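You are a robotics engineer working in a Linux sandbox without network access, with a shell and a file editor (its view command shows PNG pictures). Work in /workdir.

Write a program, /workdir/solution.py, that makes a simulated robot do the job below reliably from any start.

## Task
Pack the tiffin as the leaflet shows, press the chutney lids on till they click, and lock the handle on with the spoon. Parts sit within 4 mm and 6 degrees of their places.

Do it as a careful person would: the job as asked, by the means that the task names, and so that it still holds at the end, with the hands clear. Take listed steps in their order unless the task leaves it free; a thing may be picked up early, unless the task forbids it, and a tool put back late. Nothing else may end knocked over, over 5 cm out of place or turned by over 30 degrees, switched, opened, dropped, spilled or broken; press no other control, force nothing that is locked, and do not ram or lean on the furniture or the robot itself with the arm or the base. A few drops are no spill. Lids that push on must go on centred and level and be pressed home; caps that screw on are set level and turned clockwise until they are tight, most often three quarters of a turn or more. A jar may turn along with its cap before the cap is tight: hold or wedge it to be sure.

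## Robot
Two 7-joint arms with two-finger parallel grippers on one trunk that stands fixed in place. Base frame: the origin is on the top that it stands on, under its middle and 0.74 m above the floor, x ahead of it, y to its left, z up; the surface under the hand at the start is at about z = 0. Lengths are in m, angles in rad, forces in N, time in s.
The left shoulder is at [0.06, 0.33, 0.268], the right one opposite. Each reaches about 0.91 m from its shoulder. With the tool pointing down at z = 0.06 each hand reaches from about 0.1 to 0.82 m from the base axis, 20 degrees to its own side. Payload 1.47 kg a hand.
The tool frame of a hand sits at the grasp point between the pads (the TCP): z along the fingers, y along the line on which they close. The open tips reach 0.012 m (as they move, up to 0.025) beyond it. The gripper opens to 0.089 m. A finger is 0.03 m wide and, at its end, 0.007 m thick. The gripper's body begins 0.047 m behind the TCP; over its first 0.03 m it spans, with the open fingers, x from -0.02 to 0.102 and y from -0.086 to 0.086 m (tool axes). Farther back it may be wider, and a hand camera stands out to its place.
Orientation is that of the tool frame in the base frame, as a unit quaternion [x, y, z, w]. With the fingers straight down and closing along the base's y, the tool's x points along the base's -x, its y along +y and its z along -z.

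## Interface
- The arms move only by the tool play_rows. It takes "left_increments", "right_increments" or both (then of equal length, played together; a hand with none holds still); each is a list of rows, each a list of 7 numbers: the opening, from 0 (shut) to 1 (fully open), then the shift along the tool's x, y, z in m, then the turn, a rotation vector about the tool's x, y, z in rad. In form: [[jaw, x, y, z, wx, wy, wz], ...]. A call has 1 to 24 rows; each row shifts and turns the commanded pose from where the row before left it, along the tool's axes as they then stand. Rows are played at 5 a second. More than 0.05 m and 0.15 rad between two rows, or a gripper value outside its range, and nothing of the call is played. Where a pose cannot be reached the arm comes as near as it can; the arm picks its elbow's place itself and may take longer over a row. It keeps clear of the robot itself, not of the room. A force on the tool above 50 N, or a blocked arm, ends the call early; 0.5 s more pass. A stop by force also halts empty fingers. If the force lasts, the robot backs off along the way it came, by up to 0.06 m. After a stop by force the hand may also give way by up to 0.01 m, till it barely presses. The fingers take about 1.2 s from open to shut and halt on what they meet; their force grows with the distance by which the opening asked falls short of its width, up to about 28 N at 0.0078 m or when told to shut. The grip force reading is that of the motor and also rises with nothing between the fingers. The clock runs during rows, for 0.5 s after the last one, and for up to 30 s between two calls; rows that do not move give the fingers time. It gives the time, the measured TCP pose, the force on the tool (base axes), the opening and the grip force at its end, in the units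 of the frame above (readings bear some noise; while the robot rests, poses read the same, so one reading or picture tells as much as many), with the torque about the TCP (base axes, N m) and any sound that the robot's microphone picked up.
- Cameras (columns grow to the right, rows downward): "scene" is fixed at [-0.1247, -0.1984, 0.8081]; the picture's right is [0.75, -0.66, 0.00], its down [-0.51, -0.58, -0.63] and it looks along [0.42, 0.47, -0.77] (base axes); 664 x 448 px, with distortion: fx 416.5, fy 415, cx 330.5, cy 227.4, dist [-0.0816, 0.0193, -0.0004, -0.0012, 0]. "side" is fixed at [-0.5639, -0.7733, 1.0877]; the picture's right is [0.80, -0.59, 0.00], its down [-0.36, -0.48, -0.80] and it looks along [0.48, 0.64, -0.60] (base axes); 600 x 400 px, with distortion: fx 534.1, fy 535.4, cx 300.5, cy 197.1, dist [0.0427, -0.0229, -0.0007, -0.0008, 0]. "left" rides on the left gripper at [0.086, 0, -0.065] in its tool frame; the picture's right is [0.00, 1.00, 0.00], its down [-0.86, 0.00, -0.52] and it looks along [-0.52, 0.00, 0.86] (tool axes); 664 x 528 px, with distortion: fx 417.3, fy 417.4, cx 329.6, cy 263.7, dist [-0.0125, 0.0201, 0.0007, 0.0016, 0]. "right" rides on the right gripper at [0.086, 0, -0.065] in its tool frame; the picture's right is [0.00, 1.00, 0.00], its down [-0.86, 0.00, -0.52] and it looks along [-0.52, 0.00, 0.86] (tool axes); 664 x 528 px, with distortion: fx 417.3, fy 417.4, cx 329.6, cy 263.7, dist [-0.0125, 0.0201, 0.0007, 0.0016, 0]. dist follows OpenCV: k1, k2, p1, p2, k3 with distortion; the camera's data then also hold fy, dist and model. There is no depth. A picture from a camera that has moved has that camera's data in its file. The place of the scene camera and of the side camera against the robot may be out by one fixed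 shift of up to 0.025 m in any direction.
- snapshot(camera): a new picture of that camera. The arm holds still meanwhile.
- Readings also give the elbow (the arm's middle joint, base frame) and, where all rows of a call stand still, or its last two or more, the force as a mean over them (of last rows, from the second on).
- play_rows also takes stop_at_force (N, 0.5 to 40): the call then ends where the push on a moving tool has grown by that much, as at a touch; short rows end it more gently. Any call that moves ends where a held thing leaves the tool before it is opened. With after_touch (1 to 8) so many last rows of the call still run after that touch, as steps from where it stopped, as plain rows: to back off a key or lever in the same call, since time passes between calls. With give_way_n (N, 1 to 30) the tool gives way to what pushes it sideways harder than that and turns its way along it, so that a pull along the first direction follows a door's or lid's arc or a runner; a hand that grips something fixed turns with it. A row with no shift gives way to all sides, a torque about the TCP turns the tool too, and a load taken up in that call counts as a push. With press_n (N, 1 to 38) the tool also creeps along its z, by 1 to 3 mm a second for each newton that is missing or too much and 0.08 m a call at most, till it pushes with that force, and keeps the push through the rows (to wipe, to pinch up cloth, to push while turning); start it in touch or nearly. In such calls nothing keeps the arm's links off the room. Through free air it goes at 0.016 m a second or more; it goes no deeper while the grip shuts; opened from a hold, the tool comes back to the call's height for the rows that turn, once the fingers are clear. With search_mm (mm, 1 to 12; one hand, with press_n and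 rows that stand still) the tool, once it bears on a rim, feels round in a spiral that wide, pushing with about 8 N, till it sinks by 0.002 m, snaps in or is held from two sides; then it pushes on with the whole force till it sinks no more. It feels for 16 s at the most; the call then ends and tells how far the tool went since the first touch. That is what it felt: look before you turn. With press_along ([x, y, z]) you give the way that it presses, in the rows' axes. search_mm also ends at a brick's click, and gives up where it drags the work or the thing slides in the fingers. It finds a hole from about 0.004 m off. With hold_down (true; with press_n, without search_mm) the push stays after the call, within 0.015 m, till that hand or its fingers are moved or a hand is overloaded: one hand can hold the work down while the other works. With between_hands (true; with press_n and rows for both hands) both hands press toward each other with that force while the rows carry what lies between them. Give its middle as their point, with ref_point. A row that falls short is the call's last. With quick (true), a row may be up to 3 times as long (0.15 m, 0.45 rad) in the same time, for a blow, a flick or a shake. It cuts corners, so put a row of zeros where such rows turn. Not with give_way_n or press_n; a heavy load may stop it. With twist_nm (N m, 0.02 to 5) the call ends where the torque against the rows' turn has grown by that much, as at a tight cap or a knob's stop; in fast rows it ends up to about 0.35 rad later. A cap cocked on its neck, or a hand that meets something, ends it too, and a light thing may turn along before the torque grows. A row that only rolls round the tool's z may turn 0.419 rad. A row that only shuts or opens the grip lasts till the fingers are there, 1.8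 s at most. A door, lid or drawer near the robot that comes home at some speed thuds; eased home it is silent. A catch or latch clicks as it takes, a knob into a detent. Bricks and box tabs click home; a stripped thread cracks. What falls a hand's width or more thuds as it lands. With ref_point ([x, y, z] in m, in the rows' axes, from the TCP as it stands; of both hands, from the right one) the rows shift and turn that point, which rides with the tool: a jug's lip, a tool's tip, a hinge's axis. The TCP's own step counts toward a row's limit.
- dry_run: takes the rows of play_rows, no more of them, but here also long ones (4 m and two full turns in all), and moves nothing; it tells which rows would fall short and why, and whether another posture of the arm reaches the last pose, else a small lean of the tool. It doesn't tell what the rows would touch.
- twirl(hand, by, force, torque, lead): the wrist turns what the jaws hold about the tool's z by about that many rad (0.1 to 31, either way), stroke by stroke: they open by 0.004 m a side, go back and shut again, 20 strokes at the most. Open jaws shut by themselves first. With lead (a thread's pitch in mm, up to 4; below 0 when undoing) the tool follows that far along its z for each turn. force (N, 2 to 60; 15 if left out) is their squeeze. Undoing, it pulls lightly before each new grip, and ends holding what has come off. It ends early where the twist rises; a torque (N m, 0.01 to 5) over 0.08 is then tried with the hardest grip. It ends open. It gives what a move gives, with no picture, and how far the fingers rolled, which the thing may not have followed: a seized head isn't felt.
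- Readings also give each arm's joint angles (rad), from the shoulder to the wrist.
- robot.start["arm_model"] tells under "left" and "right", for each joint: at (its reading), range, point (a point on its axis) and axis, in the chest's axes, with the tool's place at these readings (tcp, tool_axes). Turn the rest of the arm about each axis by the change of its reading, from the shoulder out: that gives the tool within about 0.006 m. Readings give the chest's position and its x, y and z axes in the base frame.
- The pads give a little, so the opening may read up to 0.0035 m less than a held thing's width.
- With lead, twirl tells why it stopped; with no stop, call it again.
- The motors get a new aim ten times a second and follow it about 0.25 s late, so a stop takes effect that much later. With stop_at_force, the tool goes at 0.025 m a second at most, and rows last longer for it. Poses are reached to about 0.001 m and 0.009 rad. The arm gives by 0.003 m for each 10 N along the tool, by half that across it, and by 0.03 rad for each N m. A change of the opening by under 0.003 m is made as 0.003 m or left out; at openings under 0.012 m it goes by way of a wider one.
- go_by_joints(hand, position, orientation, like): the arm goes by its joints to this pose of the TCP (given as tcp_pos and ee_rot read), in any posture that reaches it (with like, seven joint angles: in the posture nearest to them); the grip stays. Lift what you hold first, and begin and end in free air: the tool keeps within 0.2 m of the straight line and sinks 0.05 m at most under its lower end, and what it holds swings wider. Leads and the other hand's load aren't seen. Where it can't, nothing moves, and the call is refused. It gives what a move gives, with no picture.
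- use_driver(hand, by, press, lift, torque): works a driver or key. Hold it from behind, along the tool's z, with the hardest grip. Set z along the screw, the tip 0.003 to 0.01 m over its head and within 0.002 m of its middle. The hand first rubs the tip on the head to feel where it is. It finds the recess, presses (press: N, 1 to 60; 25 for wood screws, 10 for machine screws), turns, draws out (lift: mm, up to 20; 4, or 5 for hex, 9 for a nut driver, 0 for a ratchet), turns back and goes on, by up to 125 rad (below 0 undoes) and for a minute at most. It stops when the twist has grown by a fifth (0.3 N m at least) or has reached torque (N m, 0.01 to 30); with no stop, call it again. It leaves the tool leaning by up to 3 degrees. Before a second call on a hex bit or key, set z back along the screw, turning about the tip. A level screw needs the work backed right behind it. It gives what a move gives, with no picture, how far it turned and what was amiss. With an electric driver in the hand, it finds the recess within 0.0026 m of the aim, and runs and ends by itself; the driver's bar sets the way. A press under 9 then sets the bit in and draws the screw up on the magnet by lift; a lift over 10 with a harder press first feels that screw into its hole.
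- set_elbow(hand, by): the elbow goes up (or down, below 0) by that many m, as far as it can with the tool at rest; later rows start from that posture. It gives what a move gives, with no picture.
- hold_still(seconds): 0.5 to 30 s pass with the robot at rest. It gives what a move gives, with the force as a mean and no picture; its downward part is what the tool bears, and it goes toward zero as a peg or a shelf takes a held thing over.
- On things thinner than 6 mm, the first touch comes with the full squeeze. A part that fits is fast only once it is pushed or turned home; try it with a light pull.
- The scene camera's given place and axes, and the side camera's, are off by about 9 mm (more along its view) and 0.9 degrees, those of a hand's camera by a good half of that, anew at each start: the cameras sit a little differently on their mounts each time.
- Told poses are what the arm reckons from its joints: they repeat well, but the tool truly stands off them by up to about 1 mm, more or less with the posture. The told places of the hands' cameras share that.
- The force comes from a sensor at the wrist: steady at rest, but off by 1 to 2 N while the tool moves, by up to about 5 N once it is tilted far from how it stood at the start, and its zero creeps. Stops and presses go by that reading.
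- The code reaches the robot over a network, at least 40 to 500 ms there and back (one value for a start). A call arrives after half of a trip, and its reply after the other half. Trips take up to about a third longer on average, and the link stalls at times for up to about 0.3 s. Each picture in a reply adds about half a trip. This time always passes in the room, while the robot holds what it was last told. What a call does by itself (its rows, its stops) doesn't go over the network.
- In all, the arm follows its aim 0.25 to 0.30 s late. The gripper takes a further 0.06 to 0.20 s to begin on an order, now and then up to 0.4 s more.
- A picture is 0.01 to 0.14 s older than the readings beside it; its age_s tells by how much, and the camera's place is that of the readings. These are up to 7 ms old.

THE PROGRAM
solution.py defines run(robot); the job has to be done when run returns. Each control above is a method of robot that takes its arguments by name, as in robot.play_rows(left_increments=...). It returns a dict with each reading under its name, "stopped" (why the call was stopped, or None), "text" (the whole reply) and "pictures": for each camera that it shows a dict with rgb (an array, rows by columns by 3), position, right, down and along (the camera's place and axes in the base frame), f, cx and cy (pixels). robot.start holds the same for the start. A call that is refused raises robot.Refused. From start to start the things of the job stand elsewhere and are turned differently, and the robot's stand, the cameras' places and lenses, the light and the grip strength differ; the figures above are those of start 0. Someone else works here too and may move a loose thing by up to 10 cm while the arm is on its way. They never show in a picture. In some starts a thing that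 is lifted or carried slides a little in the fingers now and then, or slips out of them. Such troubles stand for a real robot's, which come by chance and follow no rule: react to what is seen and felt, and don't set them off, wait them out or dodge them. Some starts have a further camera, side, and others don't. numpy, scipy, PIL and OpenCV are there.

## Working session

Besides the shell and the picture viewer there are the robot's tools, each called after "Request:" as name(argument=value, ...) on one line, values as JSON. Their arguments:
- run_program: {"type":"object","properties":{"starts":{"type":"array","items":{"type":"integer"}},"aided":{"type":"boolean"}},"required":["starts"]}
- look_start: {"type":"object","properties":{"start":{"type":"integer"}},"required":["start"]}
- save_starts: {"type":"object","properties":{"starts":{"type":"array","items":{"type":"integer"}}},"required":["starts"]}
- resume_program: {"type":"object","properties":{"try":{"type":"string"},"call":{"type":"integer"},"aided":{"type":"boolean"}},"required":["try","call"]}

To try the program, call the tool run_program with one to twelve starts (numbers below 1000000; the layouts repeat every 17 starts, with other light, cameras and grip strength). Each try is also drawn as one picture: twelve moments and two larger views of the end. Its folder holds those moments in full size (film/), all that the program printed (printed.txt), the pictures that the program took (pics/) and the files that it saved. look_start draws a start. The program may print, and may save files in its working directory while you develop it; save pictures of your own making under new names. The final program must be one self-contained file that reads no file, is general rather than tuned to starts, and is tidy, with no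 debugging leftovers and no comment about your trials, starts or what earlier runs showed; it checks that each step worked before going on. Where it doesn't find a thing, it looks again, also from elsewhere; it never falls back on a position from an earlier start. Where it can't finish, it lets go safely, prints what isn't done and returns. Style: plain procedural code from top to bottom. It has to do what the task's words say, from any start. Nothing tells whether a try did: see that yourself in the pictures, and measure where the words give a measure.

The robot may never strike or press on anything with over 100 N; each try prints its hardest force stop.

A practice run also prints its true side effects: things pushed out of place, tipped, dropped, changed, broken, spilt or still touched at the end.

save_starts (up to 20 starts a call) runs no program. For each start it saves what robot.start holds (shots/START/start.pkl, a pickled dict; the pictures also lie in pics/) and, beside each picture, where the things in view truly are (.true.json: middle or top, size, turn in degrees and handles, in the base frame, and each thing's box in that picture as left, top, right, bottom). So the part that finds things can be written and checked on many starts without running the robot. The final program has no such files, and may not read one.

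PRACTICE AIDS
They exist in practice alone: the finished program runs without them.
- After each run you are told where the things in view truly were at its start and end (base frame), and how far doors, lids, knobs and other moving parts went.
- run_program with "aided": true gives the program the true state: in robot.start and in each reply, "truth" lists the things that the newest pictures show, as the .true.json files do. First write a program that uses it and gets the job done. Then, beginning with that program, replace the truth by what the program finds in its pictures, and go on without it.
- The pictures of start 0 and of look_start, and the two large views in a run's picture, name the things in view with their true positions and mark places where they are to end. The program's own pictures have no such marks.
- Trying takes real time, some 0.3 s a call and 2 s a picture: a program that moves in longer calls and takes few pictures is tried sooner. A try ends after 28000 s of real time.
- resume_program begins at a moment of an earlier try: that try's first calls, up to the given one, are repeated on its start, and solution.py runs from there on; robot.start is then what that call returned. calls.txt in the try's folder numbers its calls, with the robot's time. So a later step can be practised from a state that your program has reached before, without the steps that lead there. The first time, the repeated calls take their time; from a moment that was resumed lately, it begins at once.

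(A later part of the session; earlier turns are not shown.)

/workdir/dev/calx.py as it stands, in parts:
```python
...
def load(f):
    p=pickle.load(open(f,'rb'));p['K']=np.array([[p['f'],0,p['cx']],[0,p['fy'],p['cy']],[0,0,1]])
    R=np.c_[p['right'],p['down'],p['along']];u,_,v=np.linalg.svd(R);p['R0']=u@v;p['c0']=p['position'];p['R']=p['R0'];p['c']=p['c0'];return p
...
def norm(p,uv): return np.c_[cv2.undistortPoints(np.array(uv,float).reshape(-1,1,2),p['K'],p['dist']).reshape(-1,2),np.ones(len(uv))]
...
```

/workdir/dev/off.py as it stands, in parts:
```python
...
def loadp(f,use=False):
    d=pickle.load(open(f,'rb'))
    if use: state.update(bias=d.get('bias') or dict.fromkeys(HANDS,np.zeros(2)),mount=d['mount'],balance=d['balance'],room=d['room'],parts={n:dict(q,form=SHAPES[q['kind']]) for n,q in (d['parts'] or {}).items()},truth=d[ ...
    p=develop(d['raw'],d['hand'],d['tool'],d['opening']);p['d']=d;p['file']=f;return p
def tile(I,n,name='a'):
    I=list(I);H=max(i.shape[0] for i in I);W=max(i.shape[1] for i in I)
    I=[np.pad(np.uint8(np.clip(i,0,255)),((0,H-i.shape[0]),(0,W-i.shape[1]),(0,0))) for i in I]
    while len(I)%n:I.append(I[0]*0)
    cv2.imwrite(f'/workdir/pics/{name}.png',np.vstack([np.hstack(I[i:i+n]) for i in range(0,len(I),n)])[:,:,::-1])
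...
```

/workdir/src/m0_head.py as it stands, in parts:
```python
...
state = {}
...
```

```bash
cd /workdir && sed -n '686,800p' runs/078_start98/log.txt | cut -c1-200 | grep -v "route\|travel" | head -90; cat dev/off.py | head -40
```

```text
[1174.7]  plan upper tin 0.7 left [-0.4891 -0.2036 -0.      2.2114  0.      1.1337  2.6251] [ 0.8348 -0.6567  0.      2.5679  0.      1.2303  0.9742] False
[1180.2]   go left [ 0.83 -0.66  0.    2.57  0.    1.23  0.97] 0.037 None
[1183.4]   go left [-0.49 -0.2  -0.    2.21  0.    1.13  2.63] 0.009 None
[1190.5]   glide [423.1 523.2 108.7] [ 0.1  0.1 -0.4  2.   2.  -1.4] [0.5 0.2 0.9] 0.0249
[1191.7]   picture 94 left pick upper tin
[1191.7]  track upper tin 0.84 moved [ 0.8 -0.4  0.  -0.   0.  -3.4] true None pick upper tin
[1193.7]   glide [424.1 522.8  87.7] [-0.1 -0.1 -0.6  2.   2.  -4.7] [0.5 0.1 0.7] 0.0249
[1197.2]   glide [424.  522.8  52.1] [-0.5  0.  -1.   2.   2.  -4.7] [0.4 0.1 0.6] 0.0249
[1197.2]  pick miss [0.4 0.  0.4]
[1200.5]  grip 0.0 0.0045 26.3 [0.2 0.1 0.5]
[1201.5]   glide [424.  522.8  58.1] [-0.2  0.1 -1.1  0.   2.   1.3] [ 0.4  0.2 -0.7] 0.0045
[1202.8]   picture 95 left pick upper tin
[1212.0]   glide [424.  522.8 244. ] [-0.4  0.3 -0.9  0.   2.  -0.7] [ 0.7  0.2 -0.2] 0.0048
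[1214.8]   go left [ 0.83 -0.66  0.    2.57  0.    1.23  0.97] 0.039 None
[1215.8]   glide [253. 117. 244.] [ 0.1  0.5 -0.5 -1.7 -4.1 -2.8] [ 0.6  0.2 -0.4] 0.0045
[1217.0]   picture 96 left hold upper tin
[1217.0]  hold upper tin -0.07 0.52 slid [   0.2    0.    11.7 -104.3   21.4    0.4] true None 0.0045
[1217.0] ! SLID upper tin
[1217.0]  track carrier 0.28 moved [-0.8  1.3  0.  -0.   0.  -1.9] true None hold upper tin
[1218.3]   glide [253. 117. 247.] [ 0.1  0.3 -0.1 -1.7 -4.1 -2.8] [ 0.6  0.3 -0.5] 0.0045
[1219.7]   glide [253.6 114.3 247. ] [ 0.4 -0.3  0.4  1.3  2.6 -2.3] [ 0.5  0.2 -0.2] 0.0045
[1221.0]   picture 97 left hold upper tin
[1221.0]  hold upper tin 0.56 0.75 slid [-1.   0.2  7.  68.1 -0.7 -1.9] true None 0.0045
[1221.0] ! SLID upper tin
[1221.0]  track carrier 0.44 moved [  2.    1.6   0.   -0.    0.  -53.9] true None hold upper tin
[1222.5]   glide [254.5 115.4 254. ] [-0.2  0.2 -0.5  3.6 -4.5 -2.5] [ 0.6  0.  -0.4] 0.0045
[1223.9]   glide [254.5 115.4 251. ] [-0.1  0.2  0.1  3.6 -4.5 -2.5] [ 0.5  0.2 -0.6] 0.0045
[1225.3]   glide [254.6 115.6 248.1] [-0.1  0.5  0.   3.6 -4.5 -2.5] [ 0.7  0.1 -0.2] 0.0045
[1230.6]   glide [254.6 115.8 229.1] [-0.9 -0.2 -1.2  1.4 -0.6 -0.5] [2.4 0.1 0.1] 0.0045
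[1236.2]  REBASE [-1.5  1.6  1.4]
[1237.5]   glide [255.1 115.6 209.4] [-0.2  0.7 -0.1  3.3 -0.5 -2.5] [ 0.1 -0.1  0.7] 0.0045
[1240.7]  said play_rows stopped in row 12 (left hand): the force on the tool changed by as much as was asked; the commanded pose now lies on the row's line, as far along as the tool got
[1240.7]  glide stop [-0.1 -0.4 12.1] [0.6 0.2 0.7]
[1240.7]  lowered upper tin [0 0] 39.0 at [0.2 0.2] lead [ 0.3  0.5 -0.3] [0.6 0.2 0.7] [-0.05, 0.05, 0.02]
[1241.9]   picture 98 left hold upper tin
[1241.9]  hold upper tin 0.29 0.73 slid [-1.1  0.2  0.6 71.8 38.2 -2.9] true None 0.0048
[1241.9] ! SLID upper tin
[1244.6]   glide [255.  115.7 220. ] [-0.3 -0.2  1.1  3.1  3.5 -2.6] [ 0.4  0.1 -0.6] 0.0045
[1246.1]  said play_rows stopped in row 4 (left hand): the force on the tool changed by as much as was asked; the commanded pose now lies on the row's line, as far along as the tool got
[1246.1]  glide stop [-1.9 -1.   1.6] [ 0.4 -0.1 -0.6]
[1246.1]  lowered upper tin [1.5 0. ] 54.1 at [-1.7 -0.5] lead [ 0.3  0.5 -0.3] [ 0.4 -0.1 -0.6] [-0.06, 0.08, 0.03]
[1247.3]   picture 99 left hold upper tin
[1247.3]  hold upper tin 0.51 0.75 slid [  0.4   0.2  -0.3 -42.4  15.9   5.4] true None 0.0045
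[1247.3] ! SLID upper tin
[1249.6]   glide [256.2 116.4 232.3] [ -1.1  -0.1   0.  -11.2  -1.4  -3.4] [ 0.5  0.3 -0.5] 0.0045
[1251.2]   glide [256.5 118.5 229. ] [ -0.7  -0.2   0.2 -14.8  -9.7   3. ] [ 0.8  0.2 -0.5] 0.0045
[1252.6]   glide [256.8 118.1 226.3] [ -0.9  -0.9   0.5 -12.8  -9.5   3. ] [ 0.8  0.2 -0.2] 0.0045
[1258.0]   glide [257.1 117.5 207.5] [  0.2  -1.   -0.6 -11.1  -7.4  -1.1] [0.6 1.6 1. ] 0.0045
[1261.2]  said play_rows stopped in row 12 (left hand): the force on the tool changed by as much as was asked; the commanded pose now lies on the row's line, as far along as the tool got
[1261.2]  glide stop [ 0.2  1.2 12.2] [ 1.4  0.4 -0.5]
[1261.2]  lowered upper tin [0.3 1.5] 36.3 at [0.5 0.4] lead [ 0.3 -0.8 -0.3] [ 1.4  0.4 -0.5] [-0.1, 0.1, -0.03]
[1262.4]   picture 100 left hold upper tin
[1262.4]  hold upper tin 0.71 0.75 slid [-0.2  0.3 -0.3 11.3 19.3  5.8] true None 0.0045
[1264.6]   glide [256.9 117.4 212.1] [ -0.3  -0.6  -0.7 -13.1  -7.6  -1. ] [ 0.9  0.1 -0.4] 0.0048
[1266.3]   glide [254.8 116.2 208.8] [ -0.1  -0.7  -0.9 -11.1  -5.4   2.9] [2.4 0.1 0.4] 0.0045
[1267.8]   glide [254.7 116.3 205.5] [-1.2 -0.8 -0.7 -9.1 -5.3  2.8] [2.5 0.2 0.4] 0.0045
[1273.2]   glide [255.4 116.3 186.3] [ -0.3  -0.5  -1.5 -13.   -7.6   1. ] [ 1.1  0.1 -0.4] 0.0045
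[1275.7]  said play_rows stopped in row 9 (left hand): the force on the tool changed by as much as was asked; the commanded pose now lies on the row's line, as far along as the tool got
[1275.7]  glide stop [-0.5  0.2  3.4] [ 2.   0.4 -0.8]
[1275.7]  lowered upper tin [-1.4  0.5] 18.2 at [-0.  -0.4] lead [ 0.5 -0.6 -1.2] [ 2.   0.4 -0.8] [-0.09, 0.05, -0.07]
[1276.8]   picture 101 left hold upper tin
[1276.8]  hold upper tin 0.6 0.63 slid [ 0.1  0.3 -0.3  1.9 21.   5.7] true None 0.0045
[1278.9]   glide [255.2 116.4 193.9] [ -0.5  -0.5   0.1 -11.2  -5.4   0.9] [ 0.7  0.2 -0.4] 0.0048
[1280.8]  said play_rows stopped in row 5 (left hand): the force on the tool changed by as much as was asked; the commanded pose now lies on the row's line, as far along as the tool got
[1280.8]  glide stop [-1.   0.8  1.4] [ 0.8 -0.1 -0.5]
[1280.8]  lowered upper tin [-0.8 -1.3] 27.2 at [-0.5  0.2] lead [ 0.5 -0.6 -1.2] [ 0.8 -0.1 -0.5] [-0.07, 0.09, 0.01]
[1282.0]   picture 102 left hold upper tin
[1282.0]  hold upper tin 0.67 0.71 slid [-0.1  0.3 -0.4 -8.6 26.3  4.1] true None 0.0045
[1284.2]   glide [255.5 115.3 203.3] [ -0.9  -0.6  -0.4 -13.2  -5.6  -1. ] [ 0.6  0.5 -0.4] 0.0048
[1286.0]   glide [257.6 115.  199.1] [ -0.9  -0.8  -0.3 -13.1  -7.6  -1. ] [ 0.3  0.1 -0.5] 0.0048
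[1287.3]   glide [257.9 114.9 196.6] [ -1.5  -0.7   0.2 -13.   -7.6   1. ] [ 0.4  0.3 -0.5] 0.0048
[1290.2]  said play_rows stopped in row 11 (left hand): the force on the tool changed by as much as was asked; the commanded pose now lies on the row's line, as far along as the tool got
[1290.2]  glide stop [-1.2  0.6 10. ] [ 0.2  0.3 -0.5]
[1290.2]  lowered upper tin [ 1.1 -1. ] 25.8 at [0.1 0.1] lead [ 1.3 -0.5 -0.2] [ 0.2  0.3 -0.5] [-0.08, 0.11, 0.04]
[1291.4]   picture 103 left hold upper tin
[1291.4]  hold upper tin 0.56 0.69 slid [ -0.4   0.1  -0.  -14.3  26.5   5.9] true None 0.0048
[1291.4] ! SLID upper tin
[1293.7]   glide [258.1 115.  203. ] [ -1.5  -0.5  -0.3 -13.2  -5.6   1. ] [ 0.9  0.5 -0.6] 0.0048
[1295.2]   glide [259.1 117.  199.8] [-0.5 -0.4  0.2 -9.  -7.9  1.5] [ 0.8 -0.1 -0.6] 0.0048
[1296.6]   glide [258.7 117.1 197. ] [-1.  -0.1 -0.3 -8.9 -7.9  3.5] [ 0.8  0.  -0.4] 0.0048
[1301.6]   glide [258.8 117.4 179.6] [-0.8 -0.4 -1.  -8.9 -7.9  3.5] [ 0.8 -0.2 -0.4] 0.0048
[1303.1]   glide [258.7 116.3 176.1] [-0.5 -0.1  0.1 -8.9 -7.9  3.5] [ 0.8  0.2 -0.3] 0.0048
[1304.4]   glide [258.6 116.4 173.6] [-1.3 -0.  -0.3 -8.9 -7.9  3.5] [ 0.7  0.3 -0.3] 0.0048
[1308.4]  said play_rows stopped in row 16 (left hand): the force on the tool changed by as much as was asked; the commanded pose now lies on the row's line, as far along as the tool got
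[1308.4]  glide stop [-0.6  0.1  6.2] [ 0.7  0.3 -0.5]
[1308.4]  lowered upper tin [1.1 1. ] 2.4 at [ 0.4 -0.8] lead [ 1.   0.1 -0.4] [ 0.7  0.3 -0.5] [-0.11, 0.11, 0.03]
[1309.6]   picture 104 left hold upper tin
[1309.6]  hold upper tin 0.3 0.5 slid [-0.1  0.3 -0.8 28.2  4.7  2. ] true None 0.0045
[1309.6] ! SLID upper tin
[1315.6]   glide [258.8 116.5 244. ] [-0.  -0.7 -0.8 -9.1 -5.9  3.5] [0.8 0.4 0.5] 0.0159
import sys,glob,pickle,os
for m in sorted(glob.glob('/workdir/src/m*.py'))+['/workdir/src/dbg.py']: exec(compile(open(m).read(),m,'exec'))
state.update(tag="",bias=dict.fromkeys(HANDS,np.zeros(2)),offline=True,mount={h:np.zeros(6) for h in HANDS},balance={h:np.ones(3) for h in HANDS})
def reset(): state.update(mount={h:np.zeros(6) for h in HANDS},balance={h:np.ones(3) for h in HANDS})
def loadp(f,use=False):
    d=pickle.load(open(f,'rb'))
    if use: state.update(bias=d.get('bias') or dict.fromkeys(HANDS,np.zeros(2)),mount=d['mount'],balance=d['balance'],room=d['room'],parts={n:dict(q,form=SHAPES[q['kind']]) for n,q in (d['parts'] or {}).items()},truth=d['truth'],now={h+'_joint angles':d['joints'][h] for h in HANDS})
    p=develop(d['raw'],d['hand'],d['tool'],d['opening']);p['d']=d;p['file']=f;return p
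def tile(I,n,name='a'):
    I=list(I);H=max(i.shape[0] for i in I);W=max(i.shape[1] for i in I)
    I=[np.pad(np.uint8(np.clip(i,0,255)),((0,H-i.shape[0]),(0,W-i.shape[1]),(0,0))) for i in I]
    while len(I)%n:I.append(I[0]*0)
    cv2.imwrite(f'/workdir/pics/{name}.png',np.vstack([np.hstack(I[i:i+n]) for i in range(0,len(I),n)])[:,:,::-1])
def loadrun(d,cal=True):
    reset();F=sorted(glob.glob(d+'/p*.pkl'));P=[loadp(f) for f in F[:30]]
    for h in HANDS: state['balance'][h]=balance_colours([p for p in P[:12] if p['hand']==h])
    for l in open(d+'/log.txt'):
        if 'mount' in l:
            w=l.split('mount')[1];state['mount'][w.split()[0]]=np.array(w.split('[')[1].split(']')[0].split(),float)/1000
    for p in P:correct(p)
    T={}
    for p in P:
        for o in p['d']['truth'] or []:T[o['name'],round(o['centre'][0],2),round(o['centre'][1],2)]=o
    return P,list(T.values())
def draw(p,items,zoom=3,pad=15,size=None):
    px=[project(p,moved(pose,edges_in_view(SHAPES[k],pose,p)[0][:,:3])) for k,pose in items];A=np.vstack(px)
    lo=np.maximum(A.min(0)-pad,0).astype(int);hi=np.minimum(A.max(0)+pad,[664,528]).astype(int)
    if size:zoom=size/max(hi-lo)
    im=cv2.resize(p['raw'][lo[1]:hi[1],lo[0]:hi[0]],None,fx=zoom,fy=zoom,interpolation=cv2.INTER_CUBIC)
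    for a,c in zip(px,itertools.cycle([(255,0,255),(0,80,255),(0,255,255)])):
        for u in a: cv2.circle(im,tuple(np.int32(((u-lo+0.5)*zoom-0.5)*16).tolist()),18,c,-1,cv2.LINE_AA,4)
    return im[::-1,::-1]
```

```bash
cd /workdir && grep -n "laddu" runs/078_start100/log.txt | grep "!\|lowered" | cut -c1-150; echo; awk '/fourth laddu . seen/{f=1} f' runs/078_start100/log.txt | grep "track\|lowered\|poke\|!" | tail -75 | cut -c1-170
```

```text
1049:[1721.9]  lowered first laddu [0 0] 0.7 at [0.  0.2] lead [-0.4 -0.2  0.3] [ 0.5  0.5 -1.3] [-0.05, 0.09, -0.01]
1060:[1740.5] ! first laddu l seen [-1.2 -0. ] true None
1122:[1849.2]  lowered second laddu [0 0] -0.0 at [0.2 0.1] lead [-0.   0.1 -0.6] [ 0.5  0.7 -1.7] [-0.09, 0.08, -0.01]
1135:[1862.9] ! second laddu l seen [-2.2 -3.3] true None
1167:[1901.3] ! second laddu l seen [-0.5  0.2] true None
1226:[1999.5]  lowered third laddu [0 0] 0.4 at [0.1 0.2] lead [-0.4  0.1 -0.6] [ 0.8  0.6 -1.2] [-0.07, 0.14, -0.01]
1240:[2014.5] ! third laddu l seen [-0.3 -0.6] true None
1296:[2108.5]  lowered fourth laddu [0 0] 0.1 at [0.2 0.1] lead [-0.2  0.  -0. ] [ 0.6  0.5 -1.1] [-0.06, 0.1, -0.03]
1310:[2123.1] ! fourth laddu l seen [0.7 0.1] true None
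1344:[2169.3] ! second laddu l seen [-2.8 -2.1] true None
1378:[2211.5] ! second laddu l seen [-3.1 -2.5] true None
1410:[2253.8] ! second laddu l seen [-1.1  0.5] true None

[2123.1] ! fourth laddu l seen [0.7 0.1] true None
[2140.1]  track second laddu 0.72 moved [ 0.4  0.2  0.  -0.   0.   0. ] true None pick second laddu
[2169.3]  track carrier 0.72 moved [-0.   0.1  0.1 -0.   0.  -3.9] true None inspect
[2169.3]  track upper tin 0.89 moved [-0.1  0.1 -0.3 -0.  -0.   2.8] true None inspect
[2169.3]  track first laddu 0.79 moved [-0.1 -0.   0.  -0.  -0.   0. ] true None inspect
[2169.3]  track second laddu 0.78 moved [-2.7 -2.1  0.   0.  -0.   0. ] true None inspect
[2169.3]  track third laddu 0.82 moved [-0.1 -0.1  0.  -0.  -0.   0. ] true None inspect
[2169.3]  track fourth laddu 0.78 moved [-0.1  0.   0.   0.  -0.  -0. ] true None inspect
[2169.3] ! second laddu l seen [-2.8 -2.1] true None
[2178.8]  track second laddu 0.72 moved [ 0.3  0.2  0.  -0.   0.  -0. ] true None pick second laddu
[2211.5]  track carrier 0.74 moved [ 0.  -0.1 -0.2 -0.   0.  -1. ] true None inspect
[2211.5]  track upper tin 0.9 moved [ 0.  -0.1  0.2 -0.  -0.   3.5] true None inspect
[2211.5]  track first laddu 0.79 moved [-0.1  0.2  0.  -0.  -0.   0. ] true None inspect
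[2211.5]  track second laddu 0.77 moved [-3.1 -2.5  0.   0.  -0.   0. ] true None inspect
[2211.5]  track third laddu 0.81 moved [-0.   0.2  0.  -0.  -0.  -0. ] true None inspect
[2211.5]  track fourth laddu 0.78 moved [-0.2 -0.1  0.  -0.   0.  -0. ] true None inspect
[2211.5] ! second laddu l seen [-3.1 -2.5] true None
[2221.0]  track second laddu 0.7 moved [ 0.3 -0.1  0.  -0.   0.  -0. ] true None pick second laddu
[2253.8]  track carrier 0.74 moved [-0.1 -0.   0.2 -0.   0.   2. ] true None inspect
[2253.8]  track upper tin 0.9 moved [-0.   0.1 -0.1 -0.  -0.  -5.3] true None inspect
[2253.8]  track first laddu 0.81 moved [-0.2 -0.   0.  -0.  -0.   0. ] true None inspect
[2253.8]  track second laddu 0.8 moved [-1.1  0.4  0.  -0.  -0.   0. ] true None inspect
[2253.8]  track third laddu 0.82 moved [-0.2 -0.2  0.  -0.  -0.   0. ] true None inspect
[2253.8]  track fourth laddu 0.78 moved [-0.1  0.   0.   0.  -0.  -0. ] true None inspect
[2253.8] ! second laddu l seen [-1.1  0.5] true None
[2356.2]  track carrier 0.73 moved [ 0.   0.1 -0.  -0.   0.  -0.8] true None inspect
[2356.2]  track upper tin 0.9 moved [-0.   0.  -0.1 -0.  -0.   1.4] true None inspect
[2356.2]  track first laddu 0.81 moved [-0. -0.  0. -0. -0.  0.] true None inspect
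[2356.2]  track second laddu 0.81 moved [ 0. -0.  0. -0. -0.  0.] true None inspect
[2356.2]  track third laddu 0.82 moved [ 0.1 -0.1  0.  -0.  -0.  -0. ] true None inspect
[2356.2]  track fourth laddu 0.78 moved [ 0.  -0.1  0.  -0.  -0.  -0. ] true None inspect
[2378.5]  track cover 0.81 moved [ 0.1 -0.9  0.  -0.  -0.  -5.4] true None pick cover
[2404.2]  track carrier 0.47 moved [ 0.3  0.2 -0.   0.   0.   1.2] true None hold cover
[2424.5]  lowered cover [0 0] 0.1 at [-0.1 -0.1] lead [-0.4 -0.  -1.5] [ 0.3  0.6 -0.3] [-0.05, 0.07, -0.02]
[2442.5]  track carrier 0.74 moved [ 0.2 -0.   0.1 -0.   0.  -1.7] true None inspect
[2442.5]  track cover 0.86 moved [ 0.1 -0.1  0.2 -0.   0.  21. ] true None inspect
[2442.5] ! cover l seen [ 0.1 -0.1] true None
[2456.3]  track handle 0.94 moved [-0.  -0.2 -0.   0.  -0.  -0.3] true None pick handle
[2480.2]  track carrier 0.78 moved [-0.4  0.1  0.   0.  -0.  -5.8] true None hold handle
[2495.0]  lowered handle [0 0] 0.5 at [ 0.3 -0.4] lead [ 0.3  0.6 -0.9] [ 0.4  1.2 -0.4] [-0.17, 0.06, -0.03]
[2507.5]  track carrier 0.68 moved [-0.2 -0.1  0.3 -0.   0.   2.4] true None inspect
[2507.5]  track cover 0.62 moved [-0.1  0.1  0.2 -0.  -0.   1.2] true None inspect
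[2507.5]  track handle 0.72 moved [ 0.4  0.5  0.6 -0.  -0.  -5.4] true None inspect
[2507.5] ! handle l seen [0.4 0.5] true None
[2521.1]  track spoon 0.92 moved [-1.3  0.   0.   0.  -0.   1.2] true None pick spoon
[2543.8]  track carrier 0.7 moved [-0.1  0.2  0.   0.  -0.   1.8] true None hold spoon
[2545.9]  track carrier 0.78 moved [-0.4  0.3  0.  -0.  -0.   1.5] true None hold spoon
[2549.2]  poke 0.0645 0.3 0 False [ 0.5  0.6 -0.6] None
[2554.3]  poke 0.0645 1.8 0 True [ 0.3  1.2 -1.2] None
[2564.8]  poke -0.0615 0.3 0 True [ 0.6  1.2 -0.8] None
[2578.3]  track carrier 0.68 moved [-0.1 -0.  -0.2  0.   0.  -0.9] true None inspect
[2578.3]  track cover 0.64 moved [ 0.  -0.  -0.1 -0.  -0.  13.8] true None inspect
[2578.3]  track handle 0.66 moved [ 0.  -0.   0.  -0.  -0.   0.6] true None inspect
[2578.3]  track spoon 0.55 moved [ 1.4 -1.   0.1  0.   0.   4.2] true None inspect
[2578.3] ! spoon l seen [ 1.4 -1. ] true None
```

```bash
cd /workdir && cat src/dbg.py | sed -n 1,73p; python3 - <<'E'
import json,glob
f=sorted(glob.glob('shots/0/pics/*scene*.true.json')+glob.glob('shots/0/*scene*.true.json'))[0]
d=json.load(open(f));d=d if isinstance(d,list) else d.get('things',d)
print([o for o in d if 'laddu' in o['name']][:1])
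E
```

```text
import pickle,time
np.set_printoptions(precision=4,suppress=True,linewidth=200)
def note(*a,level=1):
    t=state['now'].get('time_s',0) if 'now' in state else 0
    if level<0 or state.get('offline'):print(f'[{t:.0f}]',*a)
    if not state.get('offline'):
        with open('log.txt','a') as f:print(f'[{t:.1f}]',['!','',' '][max(level,0)],*a,file=f)
def keep(raw,reply,hand,tag=''):
    n=state['count']=state.get('count',-1)+1
    state['truth']=reply.get('truth')
    pickle.dump(dict(raw=raw,truth=reply.get('truth'),hand=hand,opening=opening_now(hand),tool=tool_now(hand),aim=state['aim'][hand],joints={h:joints_now(h) for h in HANDS},tag=tag,mount=state['mount'],bias=state['bias'],balance=state['balance'],room=state.get('room'),parts={n:{k:v for k,v in q.items() if k!='form'} for n,q in state.get('parts',{}).items()},calls=state.get('calls'),jaw=state.get('jaw'),parked=state.get('parked'),aims=state['aim']),open(f'p{n:03d}.pkl','wb'))
    note('picture',n,hand,tag,level=2)
KNOWN=('every row','time_s','left_','right_','chest','head pan','left joints allow','right joints allow')
def odd_lines(name,reply):
    state['calls']=state.get('calls',0)+1
    state['truth']=reply.get('truth') or state.get('truth')
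    for o in reply.get('truth') or []:
        if o['name'].startswith(('tiffin carrier','mint','tomato')):
            c=np.array(o['centre']);k=state.setdefault('last',{});d=c-k.setdefault(o['name'],c)
            if np.abs(d).max()>0.0015:
                k[o['name']]=c
                if abs(d[2])<0.002 and c[2]<0.1:note('SHOVED',o['name'],(d*1000).round(),name)
    for l in reply.get('text','').splitlines():
        if l.strip() and not l.startswith(KNOWN) and name!='snapshot':note('said',name,l[:300])
TRUE_NAME={'carrier':'tiffin carrier','two-part tin':'two-part','four-part tin':'four-part','cover':'shallow','handle':'carrying','spoon':'locking','roll':'cheela roll','laddu':'laddu','lid':'chutney pot lid'}
def truth_of(part,pose):
    n=TRUE_NAME.get(part['kind']) or {'red':'tomato','green':'mint'}[part['tint']]
    T=[o for o in state.get('truth') or [] if o['name'].startswith(n)]
    return min(T,key=lambda o:np.linalg.norm(np.array(o['centre'])-moved(pose,(0,0,o['size'][2]/2))),default=None)
def off_truth(part,pose):
    o=truth_of(part,pose)
    if o is None:return None
    per=part['form']['period']/DEG
    d=(moved(inverse(pose),o['centre'])-(0,0,o['size'][2]/2))*1000
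    if abs(d).max()>45 and part['name']=='red lid':return None
    return f"{d.round(1)} y{((o['yaw']-yaw_of(pose)/DEG+per/2)%per-per/2) if per else 0:.1f} t{o['tilt']}/{tilt_of(pose)/DEG:.0f}"
def true_in_carrier(part):
    c=state['parts']['carrier'];o=truth_of(c,c['pose'])
    if o is None:return None
    if part['name']=='red lid' and part['packed']:part=state['parts']['red pot']
    y=yaw_of(c['pose'])/DEG;T=at(*o['centre'][:2],0,(y+(o['yaw']-y+90)%180-90)*DEG);q=part;P=np.eye(4)
    while q is not c:P=q['place']@P;q=state['parts'][q['host']]
    return off_truth(part,T@P)
def restore(robot,f):
    d=pickle.loads(f) if isinstance(f,bytes) else pickle.load(open(f,'rb'))
    state.update({"robot": robot, "now": dict(robot.start), "refused": [], "at work": d['hand'], "measured by": d['hand'], "mount": d['mount'], "bias": d.get('bias') or dict.fromkeys(HANDS,np.zeros(2)), "balance": d['balance'],"jaw": {h:v*(FULL_OPEN if max(d['jaw'].values())>0.09 else 1) for h,v in d['jaw'].items()}, "heard": [], "chance": np.random.default_rng(0),'aim':d['aims'],'room':d['room'],'parked':d['parked'],'truth':d['truth'],'calls':d['calls'],'parts':{n:dict({'fast':q.get('clicked') or q.get('home') or q['kind']!='lid','lost':False,'tries':0,'misses':0},**{k:v for k,v in q.items() if k!='play'},form=SHAPES[q['kind']]) for n,q in d['parts'].items()}})
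    state['room']['free']=np.float32(ndimage.distance_transform_edt(state['room']['bare']) * ROOM_STEP)
def final_check():
    T=(call('snapshot',camera='scene').get('truth') or [])
    state['truth']=T;c=state['parts']['carrier'];o=truth_of(c,c['pose'])
    if o is None:return
    y=yaw_of(c['pose'])/DEG;C=at(*o['centre'][:2],0,(y+(o['yaw']-y+90)%180-90)*DEG);out=[]
    for part in list(state['parts'].values())[1:]:
        q=part;P=np.eye(4)
        while q is not c:P=q['place']@P;q=state['parts'][q['host']]
        o=truth_of(part,C@P)
        if o is None or part['name']=='red lid':continue
        d=(moved(inverse(C@P),o['centre'])-(0,0,o['size'][2]/2))*1000;per=part['form']['period']/DEG
        w=((o['yaw']-yaw_of(C)/DEG+90)%180-90) if per else 0
        out.append(f"{part['name'].split()[-1][:3]}{np.linalg.norm(d):.1f}"+(f"/y{w:.0f}" if abs(w)>2.5 else '')+(f"/t{o['tilt']}" if o['tilt']>2 else ''))
    print('END',' '.join(out))
def summary():
    final_check()
    L=open('log.txt').read()
    print({k:L.count(k) for k in ('refused','FAILED','search','leant','left the tool','fall short','thud','SHOVED','lowered',' plan ') if k in L})
if 'run' in globals():
    real_run=run
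    def run(robot):
        try:real_run(robot)
        except StopIteration:pass
        summary()
[{'name': 'laddu', 'centre': [0.2, 0.121, 0.019], 'size': [0.033, 0.033, 0.031], 'yaw': 88.0, 'tilt': 0, 'foot_top_z': [0.004, 0.035], 'box': [342, 298, 358, 313]}]
```

```bash
cd /workdir && cat > dev/t_after.py <<'E'
exec(open('dev/off.py').read())
import re
END={'077_start93':'278 104|258 127;301 83;301 126;253 82|277 105','077_start95':'239 352|257 326;221 377;213 334;266 370|239 352','077_start96':'288 68|311 87;265 48;266 91;307 46|287 68','077_start97':'301 166|278 142;322 188;322 144;279 187|300 166',
'078_start99':'172 13|149 -9;151 36;194 33;192 -10|172 12','078_start100':'238 296|227 267;249 327;205 310;267 288|238 297','078_start101':'161 5|176 33;146 -21;133 21;188 -8|161 6','078_start102':'248 364|226 342;269 387;225 387;270 344|247 365','078_start103':'248 307|227 280;266 332;222 326;272 289|248 307'}
for run,e in END.items():
    c,L,t=e.split('|');L=np.array([x.split() for x in L.split(';')],float);t=np.array(t.split(),float)
    txt=open(f'runs/{run}/log.txt').read()
    n=int(re.search(r'picture (\d+) \w+ pick cover',txt).group(1));loadp(f'runs/{run}/p{n:03d}.pkl',True);P=state['parts'];T=P['upper tin']['pose']
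    D=[];o=[]
    for name in ('first','second','third','fourth'):
        p=P[name+' laddu']['pose'][:2,3]*1000;k=np.linalg.norm(L-p,axis=1).argmin();D.append(L[k]-p)
    m=np.median(D,axis=0)
    for name,d in zip(('first','second','third','fourth'),D):
        tries=len(re.findall(name+r' laddu . seen',txt))
        o.append('%s(%d) %s'%(name[:2],tries,((d-m)@T[:2,:2]).round(1)))
    print(run,'median',m.round(1),'tin',(t-T[:2,3]*1000).round(1),*o)
E
python3 dev/t_after.py
```

```text
077_start93 median [ 1.1 -0.3] tin [ 0.2 -0. ] fi(1) [0.4 0. ] se(3) [-1.1 -0.7] th(2) [-0.2  0.8] fo(1) [ 0.2 -0. ]
077_start95 median [ 1.1 -0.1] tin [ 1.2 -0. ] fi(1) [ 1.  -0.3] se(1) [-0.3  0.4] th(1) [-0.   0.6] fo(1) [ 0.  -0.6]
077_start96 median [0.3 0.6] tin [0.  0.8] fi(2) [-0.7  0.3] se(1) [ 0.  -0.2] th(3) [ 0.6 -0.4] fo(1) [-0.   0.2]
077_start97 median [0.1 0.4] tin [0.2 0.1] fi(1) [-0.3 -0.1] se(1) [ 0.4 -0.5] th(1) [-0.6  0.1] fo(1) [0.3 0.2]
078_start99 median [0.1 0. ] tin [ 0.3 -0.2] fi(2) [ 0.2 -0.3] se(1) [-0.1  0.2] th(1) [-0.4 -0.2] fo(4) [0.1 0.2]
078_start100 median [0.2 0.6] tin [-0.1  0. ] fi(1) [0.3 0.1] se(5) [-1.9 -3.8] th(1) [-0.1  0.7] fo(1) [ 0.9 -0.6]
078_start101 median [-0.2  0.9] tin [-0.3  0.2] fi(1) [-0.1  0.6] se(1) [-0.1 -0.3] th(1) [0.4 0.2] fo(1) [-0.  -0.2]
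078_start102 median [ 0.5 -0.1] tin [0.4 0.1] fi(1) [-0.6  0. ] se(1) [0.4 0.5] th(1) [-0.3 -0.7] fo(1) [ 0.3 -0. ]
078_start103 median [-1.8  0.4] tin [-1.3  0.6] fi(1) [-0.3 -0.2] se(1) [0.3 0.3] th(1) [-0.4  0.3] fo(2) [ 0.4 -0.4]
```

```bash
cd /workdir && cat > /tmp/s.py <<'E'
import glob,re,numpy as np
R=[]
for f in sorted(glob.glob('runs/0[5-7]*/log.txt')):
    for l in open(f):
        m=re.search(r'track carrier (\S+) moved \[(.*?)\].* hold (.*)',l)
        if m:
            v=np.array(m.group(2).split(),float);R.append((float(m.group(1)),np.hypot(*v[:2]),abs(v[5]),f[5:-8],m.group(3)))
A=np.array([r[:3] for r in R]);print(len(A),np.percentile(A,[1,5,50,95,99],axis=0).round(2))
for r in R:
    if r[0]<0.45 or r[1]>1.2 or r[2]>20:print('%.2f %.1f %.0f'%r[:3],*r[3:])
E
python3 /tmp/s.py; cat src/m2_move.py | grep -v "#DBG"; sed -n '/^def surroundings/,$p' src/m1_arm.py
```

```text
221 [[ 0.45  0.    0.2 ]
 [ 0.49  0.1   0.5 ]
 [ 0.71  0.36  3.8 ]
 [ 0.89  1.43 12.2 ]
 [ 0.91  1.77 15.72]]
0.55 1.4 1 054_start53 lower tin
0.54 3.0 14 054_start53 middle tin
0.76 1.6 0 057_start61 middle tin
0.73 1.8 6 077_start95 spoon
0.76 1.6 7 077_start95 spoon
0.69 1.5 4 077_start97 middle tin
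0.44 0.2 4 078_start101 cover
0.75 1.6 3 078_start102 spoon
0.73 1.6 1 078_start102 spoon
0.28 1.5 2 078_start98 upper tin
0.44 2.6 54 078_start98 upper tin
0.54 1.6 2 078_start99 spoon
0.47 1.6 5 078_start99 spoon


# ---------------------------------------------------------------- moving

def call(name, **arguments):
    reply = getattr(state["robot"], name)(**arguments)
    state["now"].update(reply)
    state["heard"] += [line for line in reply["text"].splitlines() if line.startswith("heard")]
    if "left the tool" in (reply["stopped"] or ""):
        state["slipped at"] = tool_now(state["at work"])
    return reply


def joints_now(hand):
    return np.array(state["now"][hand + "_joint angles"], float)


def tool_now(hand):
    now = state["now"]
    return frame(now[hand + "_tcp_pos"], Rotation.from_quat(now[hand + "_ee_rot"]).as_matrix())


def opening_now(hand):
    return float(state["now"][hand + "_grip_width"])


def force_now(hand):
    return np.array(state["now"][hand + "_ft_force"], float)


def shortfall(hand):
    """By how much the tool stands off its aim."""
    return (state["aim"][hand] - tool_now(hand))[:3, 3]


def play_steps(hand, rows, openings=None, **more):
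    """Plays rows and keeps count of the commanded pose; False if the call was stopped."""
    openings = openings or [state["jaw"][hand]] * len(rows)
    increments = [[opening / FULL_OPEN, *row] for opening, row in zip(openings, rows)]
    stopped = call("play_rows", **{hand + "_increments": increments}, **more)["stopped"]
    for row in rows:
        state["aim"][hand] = state["aim"][hand] @ twist(row)
    if stopped:
        state["aim"][hand] = tool_now(hand)
    return not stopped


def set_jaw(hand, opening, beyond=0.0):
    """Sets the opening. Fingers that shut a little beyond it and ease back come to rest more quietly on soft food."""
    if state["jaw"][hand] != opening:
        state["jaw"][hand] = opening
        if not play_steps(hand, STILL, [opening - beyond, opening, opening]):
            call("hold_still", seconds=2)
            play_steps(hand, STILL)


def urge(hand, way, count=1, **more):
    """Moves the aim a short way in so many rows, whatever the tool bears against; False if that is stopped."""
    return play_steps(hand, [[*state["aim"][hand][:3, :3].T @ way / count, 0.0, 0.0, 0.0]] * count, **more)


def glide(hand, goal, step=5 * MM, stop=8.0):
    """Moves the tool straight to a pose in rows of about that step; False if a push of stop newtons ends it early."""
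    free = force_now(hand)
    for _ in range(12):
        start = state["aim"][hand]
        whole = untwist(inverse(start) @ goal)
        count = int(max(np.linalg.norm(whole[:3]) / step, np.linalg.norm(whole[3:]) / 0.04 + 1))
        poses = [start @ twist(whole * share) for share in np.linspace(0, 1, count + 1)[:25]]
        if not play_steps(hand, [untwist(inverse(a) @ b).tolist() for a, b in zip(poses, poses[1:])], stop_at_force=stop):
            if "row's line" in state["now"]["stopped"]:
                gone = moved(inverse(start), tool_now(hand)[:3, 3])
                state["aim"][hand] = start @ twist(whole * (gone @ whole[:3]) / (whole[:3] @ whole[:3]))
            return False
        lag = (tool_now(hand) - poses[-1])[:3, 3]
        if np.linalg.norm(lag) > 1.9 * MM and np.linalg.norm(force_now(hand) - free) < 1.5:
            state["aim"][hand] = at(*lag) @ poses[-1]
        elif count <= 24:
            return True
    return False


def go_to_posture(hand, joints):
    tool = joint_frames(hand, joints)[7]
    try:
        reply = call("go_by_joints", hand=hand, position=tool[:3, 3].tolist(), like=joints.tolist(),
                     orientation=Rotation.from_matrix(tool[:3, :3]).as_quat().tolist())
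    except state["robot"].Refused as refusal:
        state["refused"].append((hand, joints))
        return False
    state["aim"][hand] = tool_now(hand) if reply["stopped"] else tool
    return not reply["stopped"]


def travel(hand, goal, load=None, laden=None):
    """Takes the arm through free air to a posture. load names a held part; laden are balls that cover it and the hand."""
    tool_balls, around = laden if load else hand_balls(opening_now(hand)), surroundings(hand, (load,))
    level = load is not None and rides_level(state["parts"][load])
    for attempt in range(2):
        route = find_route(hand, joints_now(hand), goal, tool_balls, around, level, attempt > 0)
        if route and all(go_to_posture(hand, joints) for joints in route):
            return True
    return False
def surroundings(hand, ignore=(), other_joints=None):
    """What a hand has to keep clear of: the other arm as balls, and things as posts (x, y, radius, top)."""
    other = OTHER[hand]
    arm = arm_balls(other, joints_now(other) if other_joints is None else other_joints, hand_balls(FULL_OPEN))
    return np.vstack(arm), posts_of_things(ignore)


def gaps_to_room(x, y, z):
    """How far some points keep from each wall and from each leaflet on its slanting stand."""
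    room = state["room"]
    return [room["front"] - x, room["left"] - y] + [
        np.maximum.reduce([low - y, y - high, z - STAND_TOP, (foot - x) * np.cos(STAND_LEAN) + z * np.sin(STAND_LEAN)])
        for foot, low, high in room["leaflets"]]


def clearance(hand, joints, tool_balls, around):
    """The least gap between an arm in this posture and everything around it. Gaps to the arms count less."""
    links, tool = arm_balls(hand, joints, tool_balls)
    balls = np.vstack([links[2:], tool])
    x, y, z, radius = balls.T
    room, posts = state["room"], around[1]
    gaps = gaps_to_room(x, y, z) + [np.maximum(y - room["clutter"], z - 0.19)]
    level = np.hypot(x - posts[:, :1], y - posts[:, 1:2]) - posts[:, 2:3]
    gaps.extend(np.maximum(level, z - posts[:, 3:]))
    padded = np.c_[x, y, z, np.maximum(radius, 0.022)]
    to_arms = min(gap_between(padded, around[0]) - 0.005, gap_between(padded[5:], links[:3]) + 0.008)
    return min((np.min(gaps, axis=0) - radius).min(), gap_between(balls[1:], TRUNK_BALLS), 0.6 * to_arms)


def doubt_about(hand, joints):
    """A cost for how near a posture is to those that the robot has refused."""
    offsets = [np.abs(joints - other) for side, other in state["refused"] if side == hand]
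    return sum(np.inf if offset.max() < 0.1 else 0.7 * (offset[:6].max() < 0.4) for offset in offsets)


def postures(hand, stance, tools, tool_balls, around, margin=0.004):
    """Yields (cost, joint angles at the first pose) for every swing of the wrist in which all the poses are clear."""
    swings, lean = stance
    for swing in swings:
        chain, least = [], 1.0
        for tool in tools:
            joints = joints_for(hand, tool, swing, lean)
            if joints is None or (chain and abs(joints[6] - chain[-1][6]) > 1.5):
                break
            least = min(least, clearance(hand, joints, tool_balls, around))
            if least < margin:
                break
            chain.append(joints)
        else:
            doubt = doubt_about(hand, chain[0])
            if doubt < np.inf:
                yield abs(swing - swings[0]) + 0.01 / (least - margin + 0.004) + doubt, chain[0]
            if least > 0.025 and not doubt:
                return


def best_posture(hand, stance, tool, tool_balls, around, margin=0.004):
    found = postures(hand, stance, [tool], tool_balls, around, margin)
    return min(found, key=lambda posture: posture[0], default=(0, None))[1]


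def stretch_is_clear(hand, start, end, tool_balls, around, steady):
    """Whether the arm can go by its joints between two postures, no closer to things than at the ends."""
    if steady:
        first, middle, last = (joint_frames(hand, joints)[7][2, :3] for joints in (start, (start + end) / 2, end))
        if np.linalg.norm(middle - (first + last) / 2) > 0.15:
            return False
    if any(doubt_about(hand, joints) == np.inf for joints in pieces(hand, start, end)[:-1]):
        return False
    needed = min(0.014, *(clearance(hand, joints, tool_balls, around) - 0.002 for joints in (start, end)))
    count = int(sweep(start, end) / 0.02) + 2
    steps = sorted(np.linspace(0, 1, count + 1)[1:-1], key=lambda step: abs(step - 0.5))
    return all(clearance(hand, start + (end - start) * step, tool_balls, around) > needed for step in steps)


def sweep(start, end):
    """Roughly how far the arm's links move between two postures."""
    return np.abs(end - start) @ (0.5, 0.5, 0.3, 0.4, 0.2, 0.2, 0.12)


def pieces(hand, start, end):
    """The postures that cut a stretch into pieces on which the tool neither strays nor sinks far."""
    middle = (start + end) / 2
    first, between, last = (joint_frames(hand, joints)[7][:3, 3] for joints in (start, middle, end))
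    if np.linalg.norm(between - (first + last) / 2) < 0.15 and between[2] > min(first[2], last[2]) - 0.03:
        return [end]
    return pieces(hand, start, middle) + pieces(hand, middle, end)


def stations(hand, ends, tool_balls, around):
    """Yields postures to pass through: straight over the two ends first, then anywhere."""
    ends = [(stance_of(hand, joints), joint_frames(hand, joints)[7]) for joints in ends]
    for height in (0.14, 0.22, 0.28, 0.35):
        for stance, tool in ends:
            if tool[2, 3] < height - 0.01:
                yield best_posture(hand, stance, raised(tool, height - tool[2, 3]), tool_balls, around)
    chance, first, last = state["chance"], ends[0][1][:2, 3], ends[1][1][:2, 3]
    for stance, tool in ends * 300:
        place = first + chance.random() * (last - first) + chance.normal(0, 0.08, 2)
        turned = frame((*place, chance.uniform(0.12, 0.38)), rot_z(chance.normal(0, 1.2)) @ tool[:3, :3])
        yield best_posture(hand, stance, turned, tool_balls, around, 0.02)


def find_route(hand, start, goal, tool_balls, around, steady, roundabout=False):
    """Postures that lead clear of everything from one posture to another, or None."""
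    def link(chains, joints):
        nearest = sorted(chains, key=lambda chain: sweep(chain[-1], joints) + 0.1 * len(chain))[:3]
        return next((chain + [joints] for chain in nearest
                     if stretch_is_clear(hand, chain[-1], joints, tool_balls, around, steady)), None)

    if not roundabout and stretch_is_clear(hand, start, goal, tool_balls, around, steady):
        return pieces(hand, start, goal)
    outward, homeward = [[start]], [[goal]]
    for joints in itertools.islice(stations(hand, (start, goal), tool_balls, around), 8 * roundabout, None):
        if joints is not None:
            out, home = link(outward, joints), link(homeward, joints)
            if out and home:
                chain = out + home[-2::-1]
                return [piece for a, b in zip(chain, chain[1:]) for piece in pieces(hand, a, b)]
            if out or home:
                (outward if out else homeward).append(out or home)
    return None
```

```bash
cd /workdir && cat > /tmp/v.py <<'E'
exec(open('dev/off.py').read())
I=[]
for n in (95,96,97,104):
    p=loadp(f'runs/078_start98/p{n:03d}.pkl',True);I.append(cv2.resize(p['raw'][::-1,::-1],None,fx=.75,fy=.75))
tile(I,2)
E
python3 /tmp/v.py
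```

```text
(no output)
```

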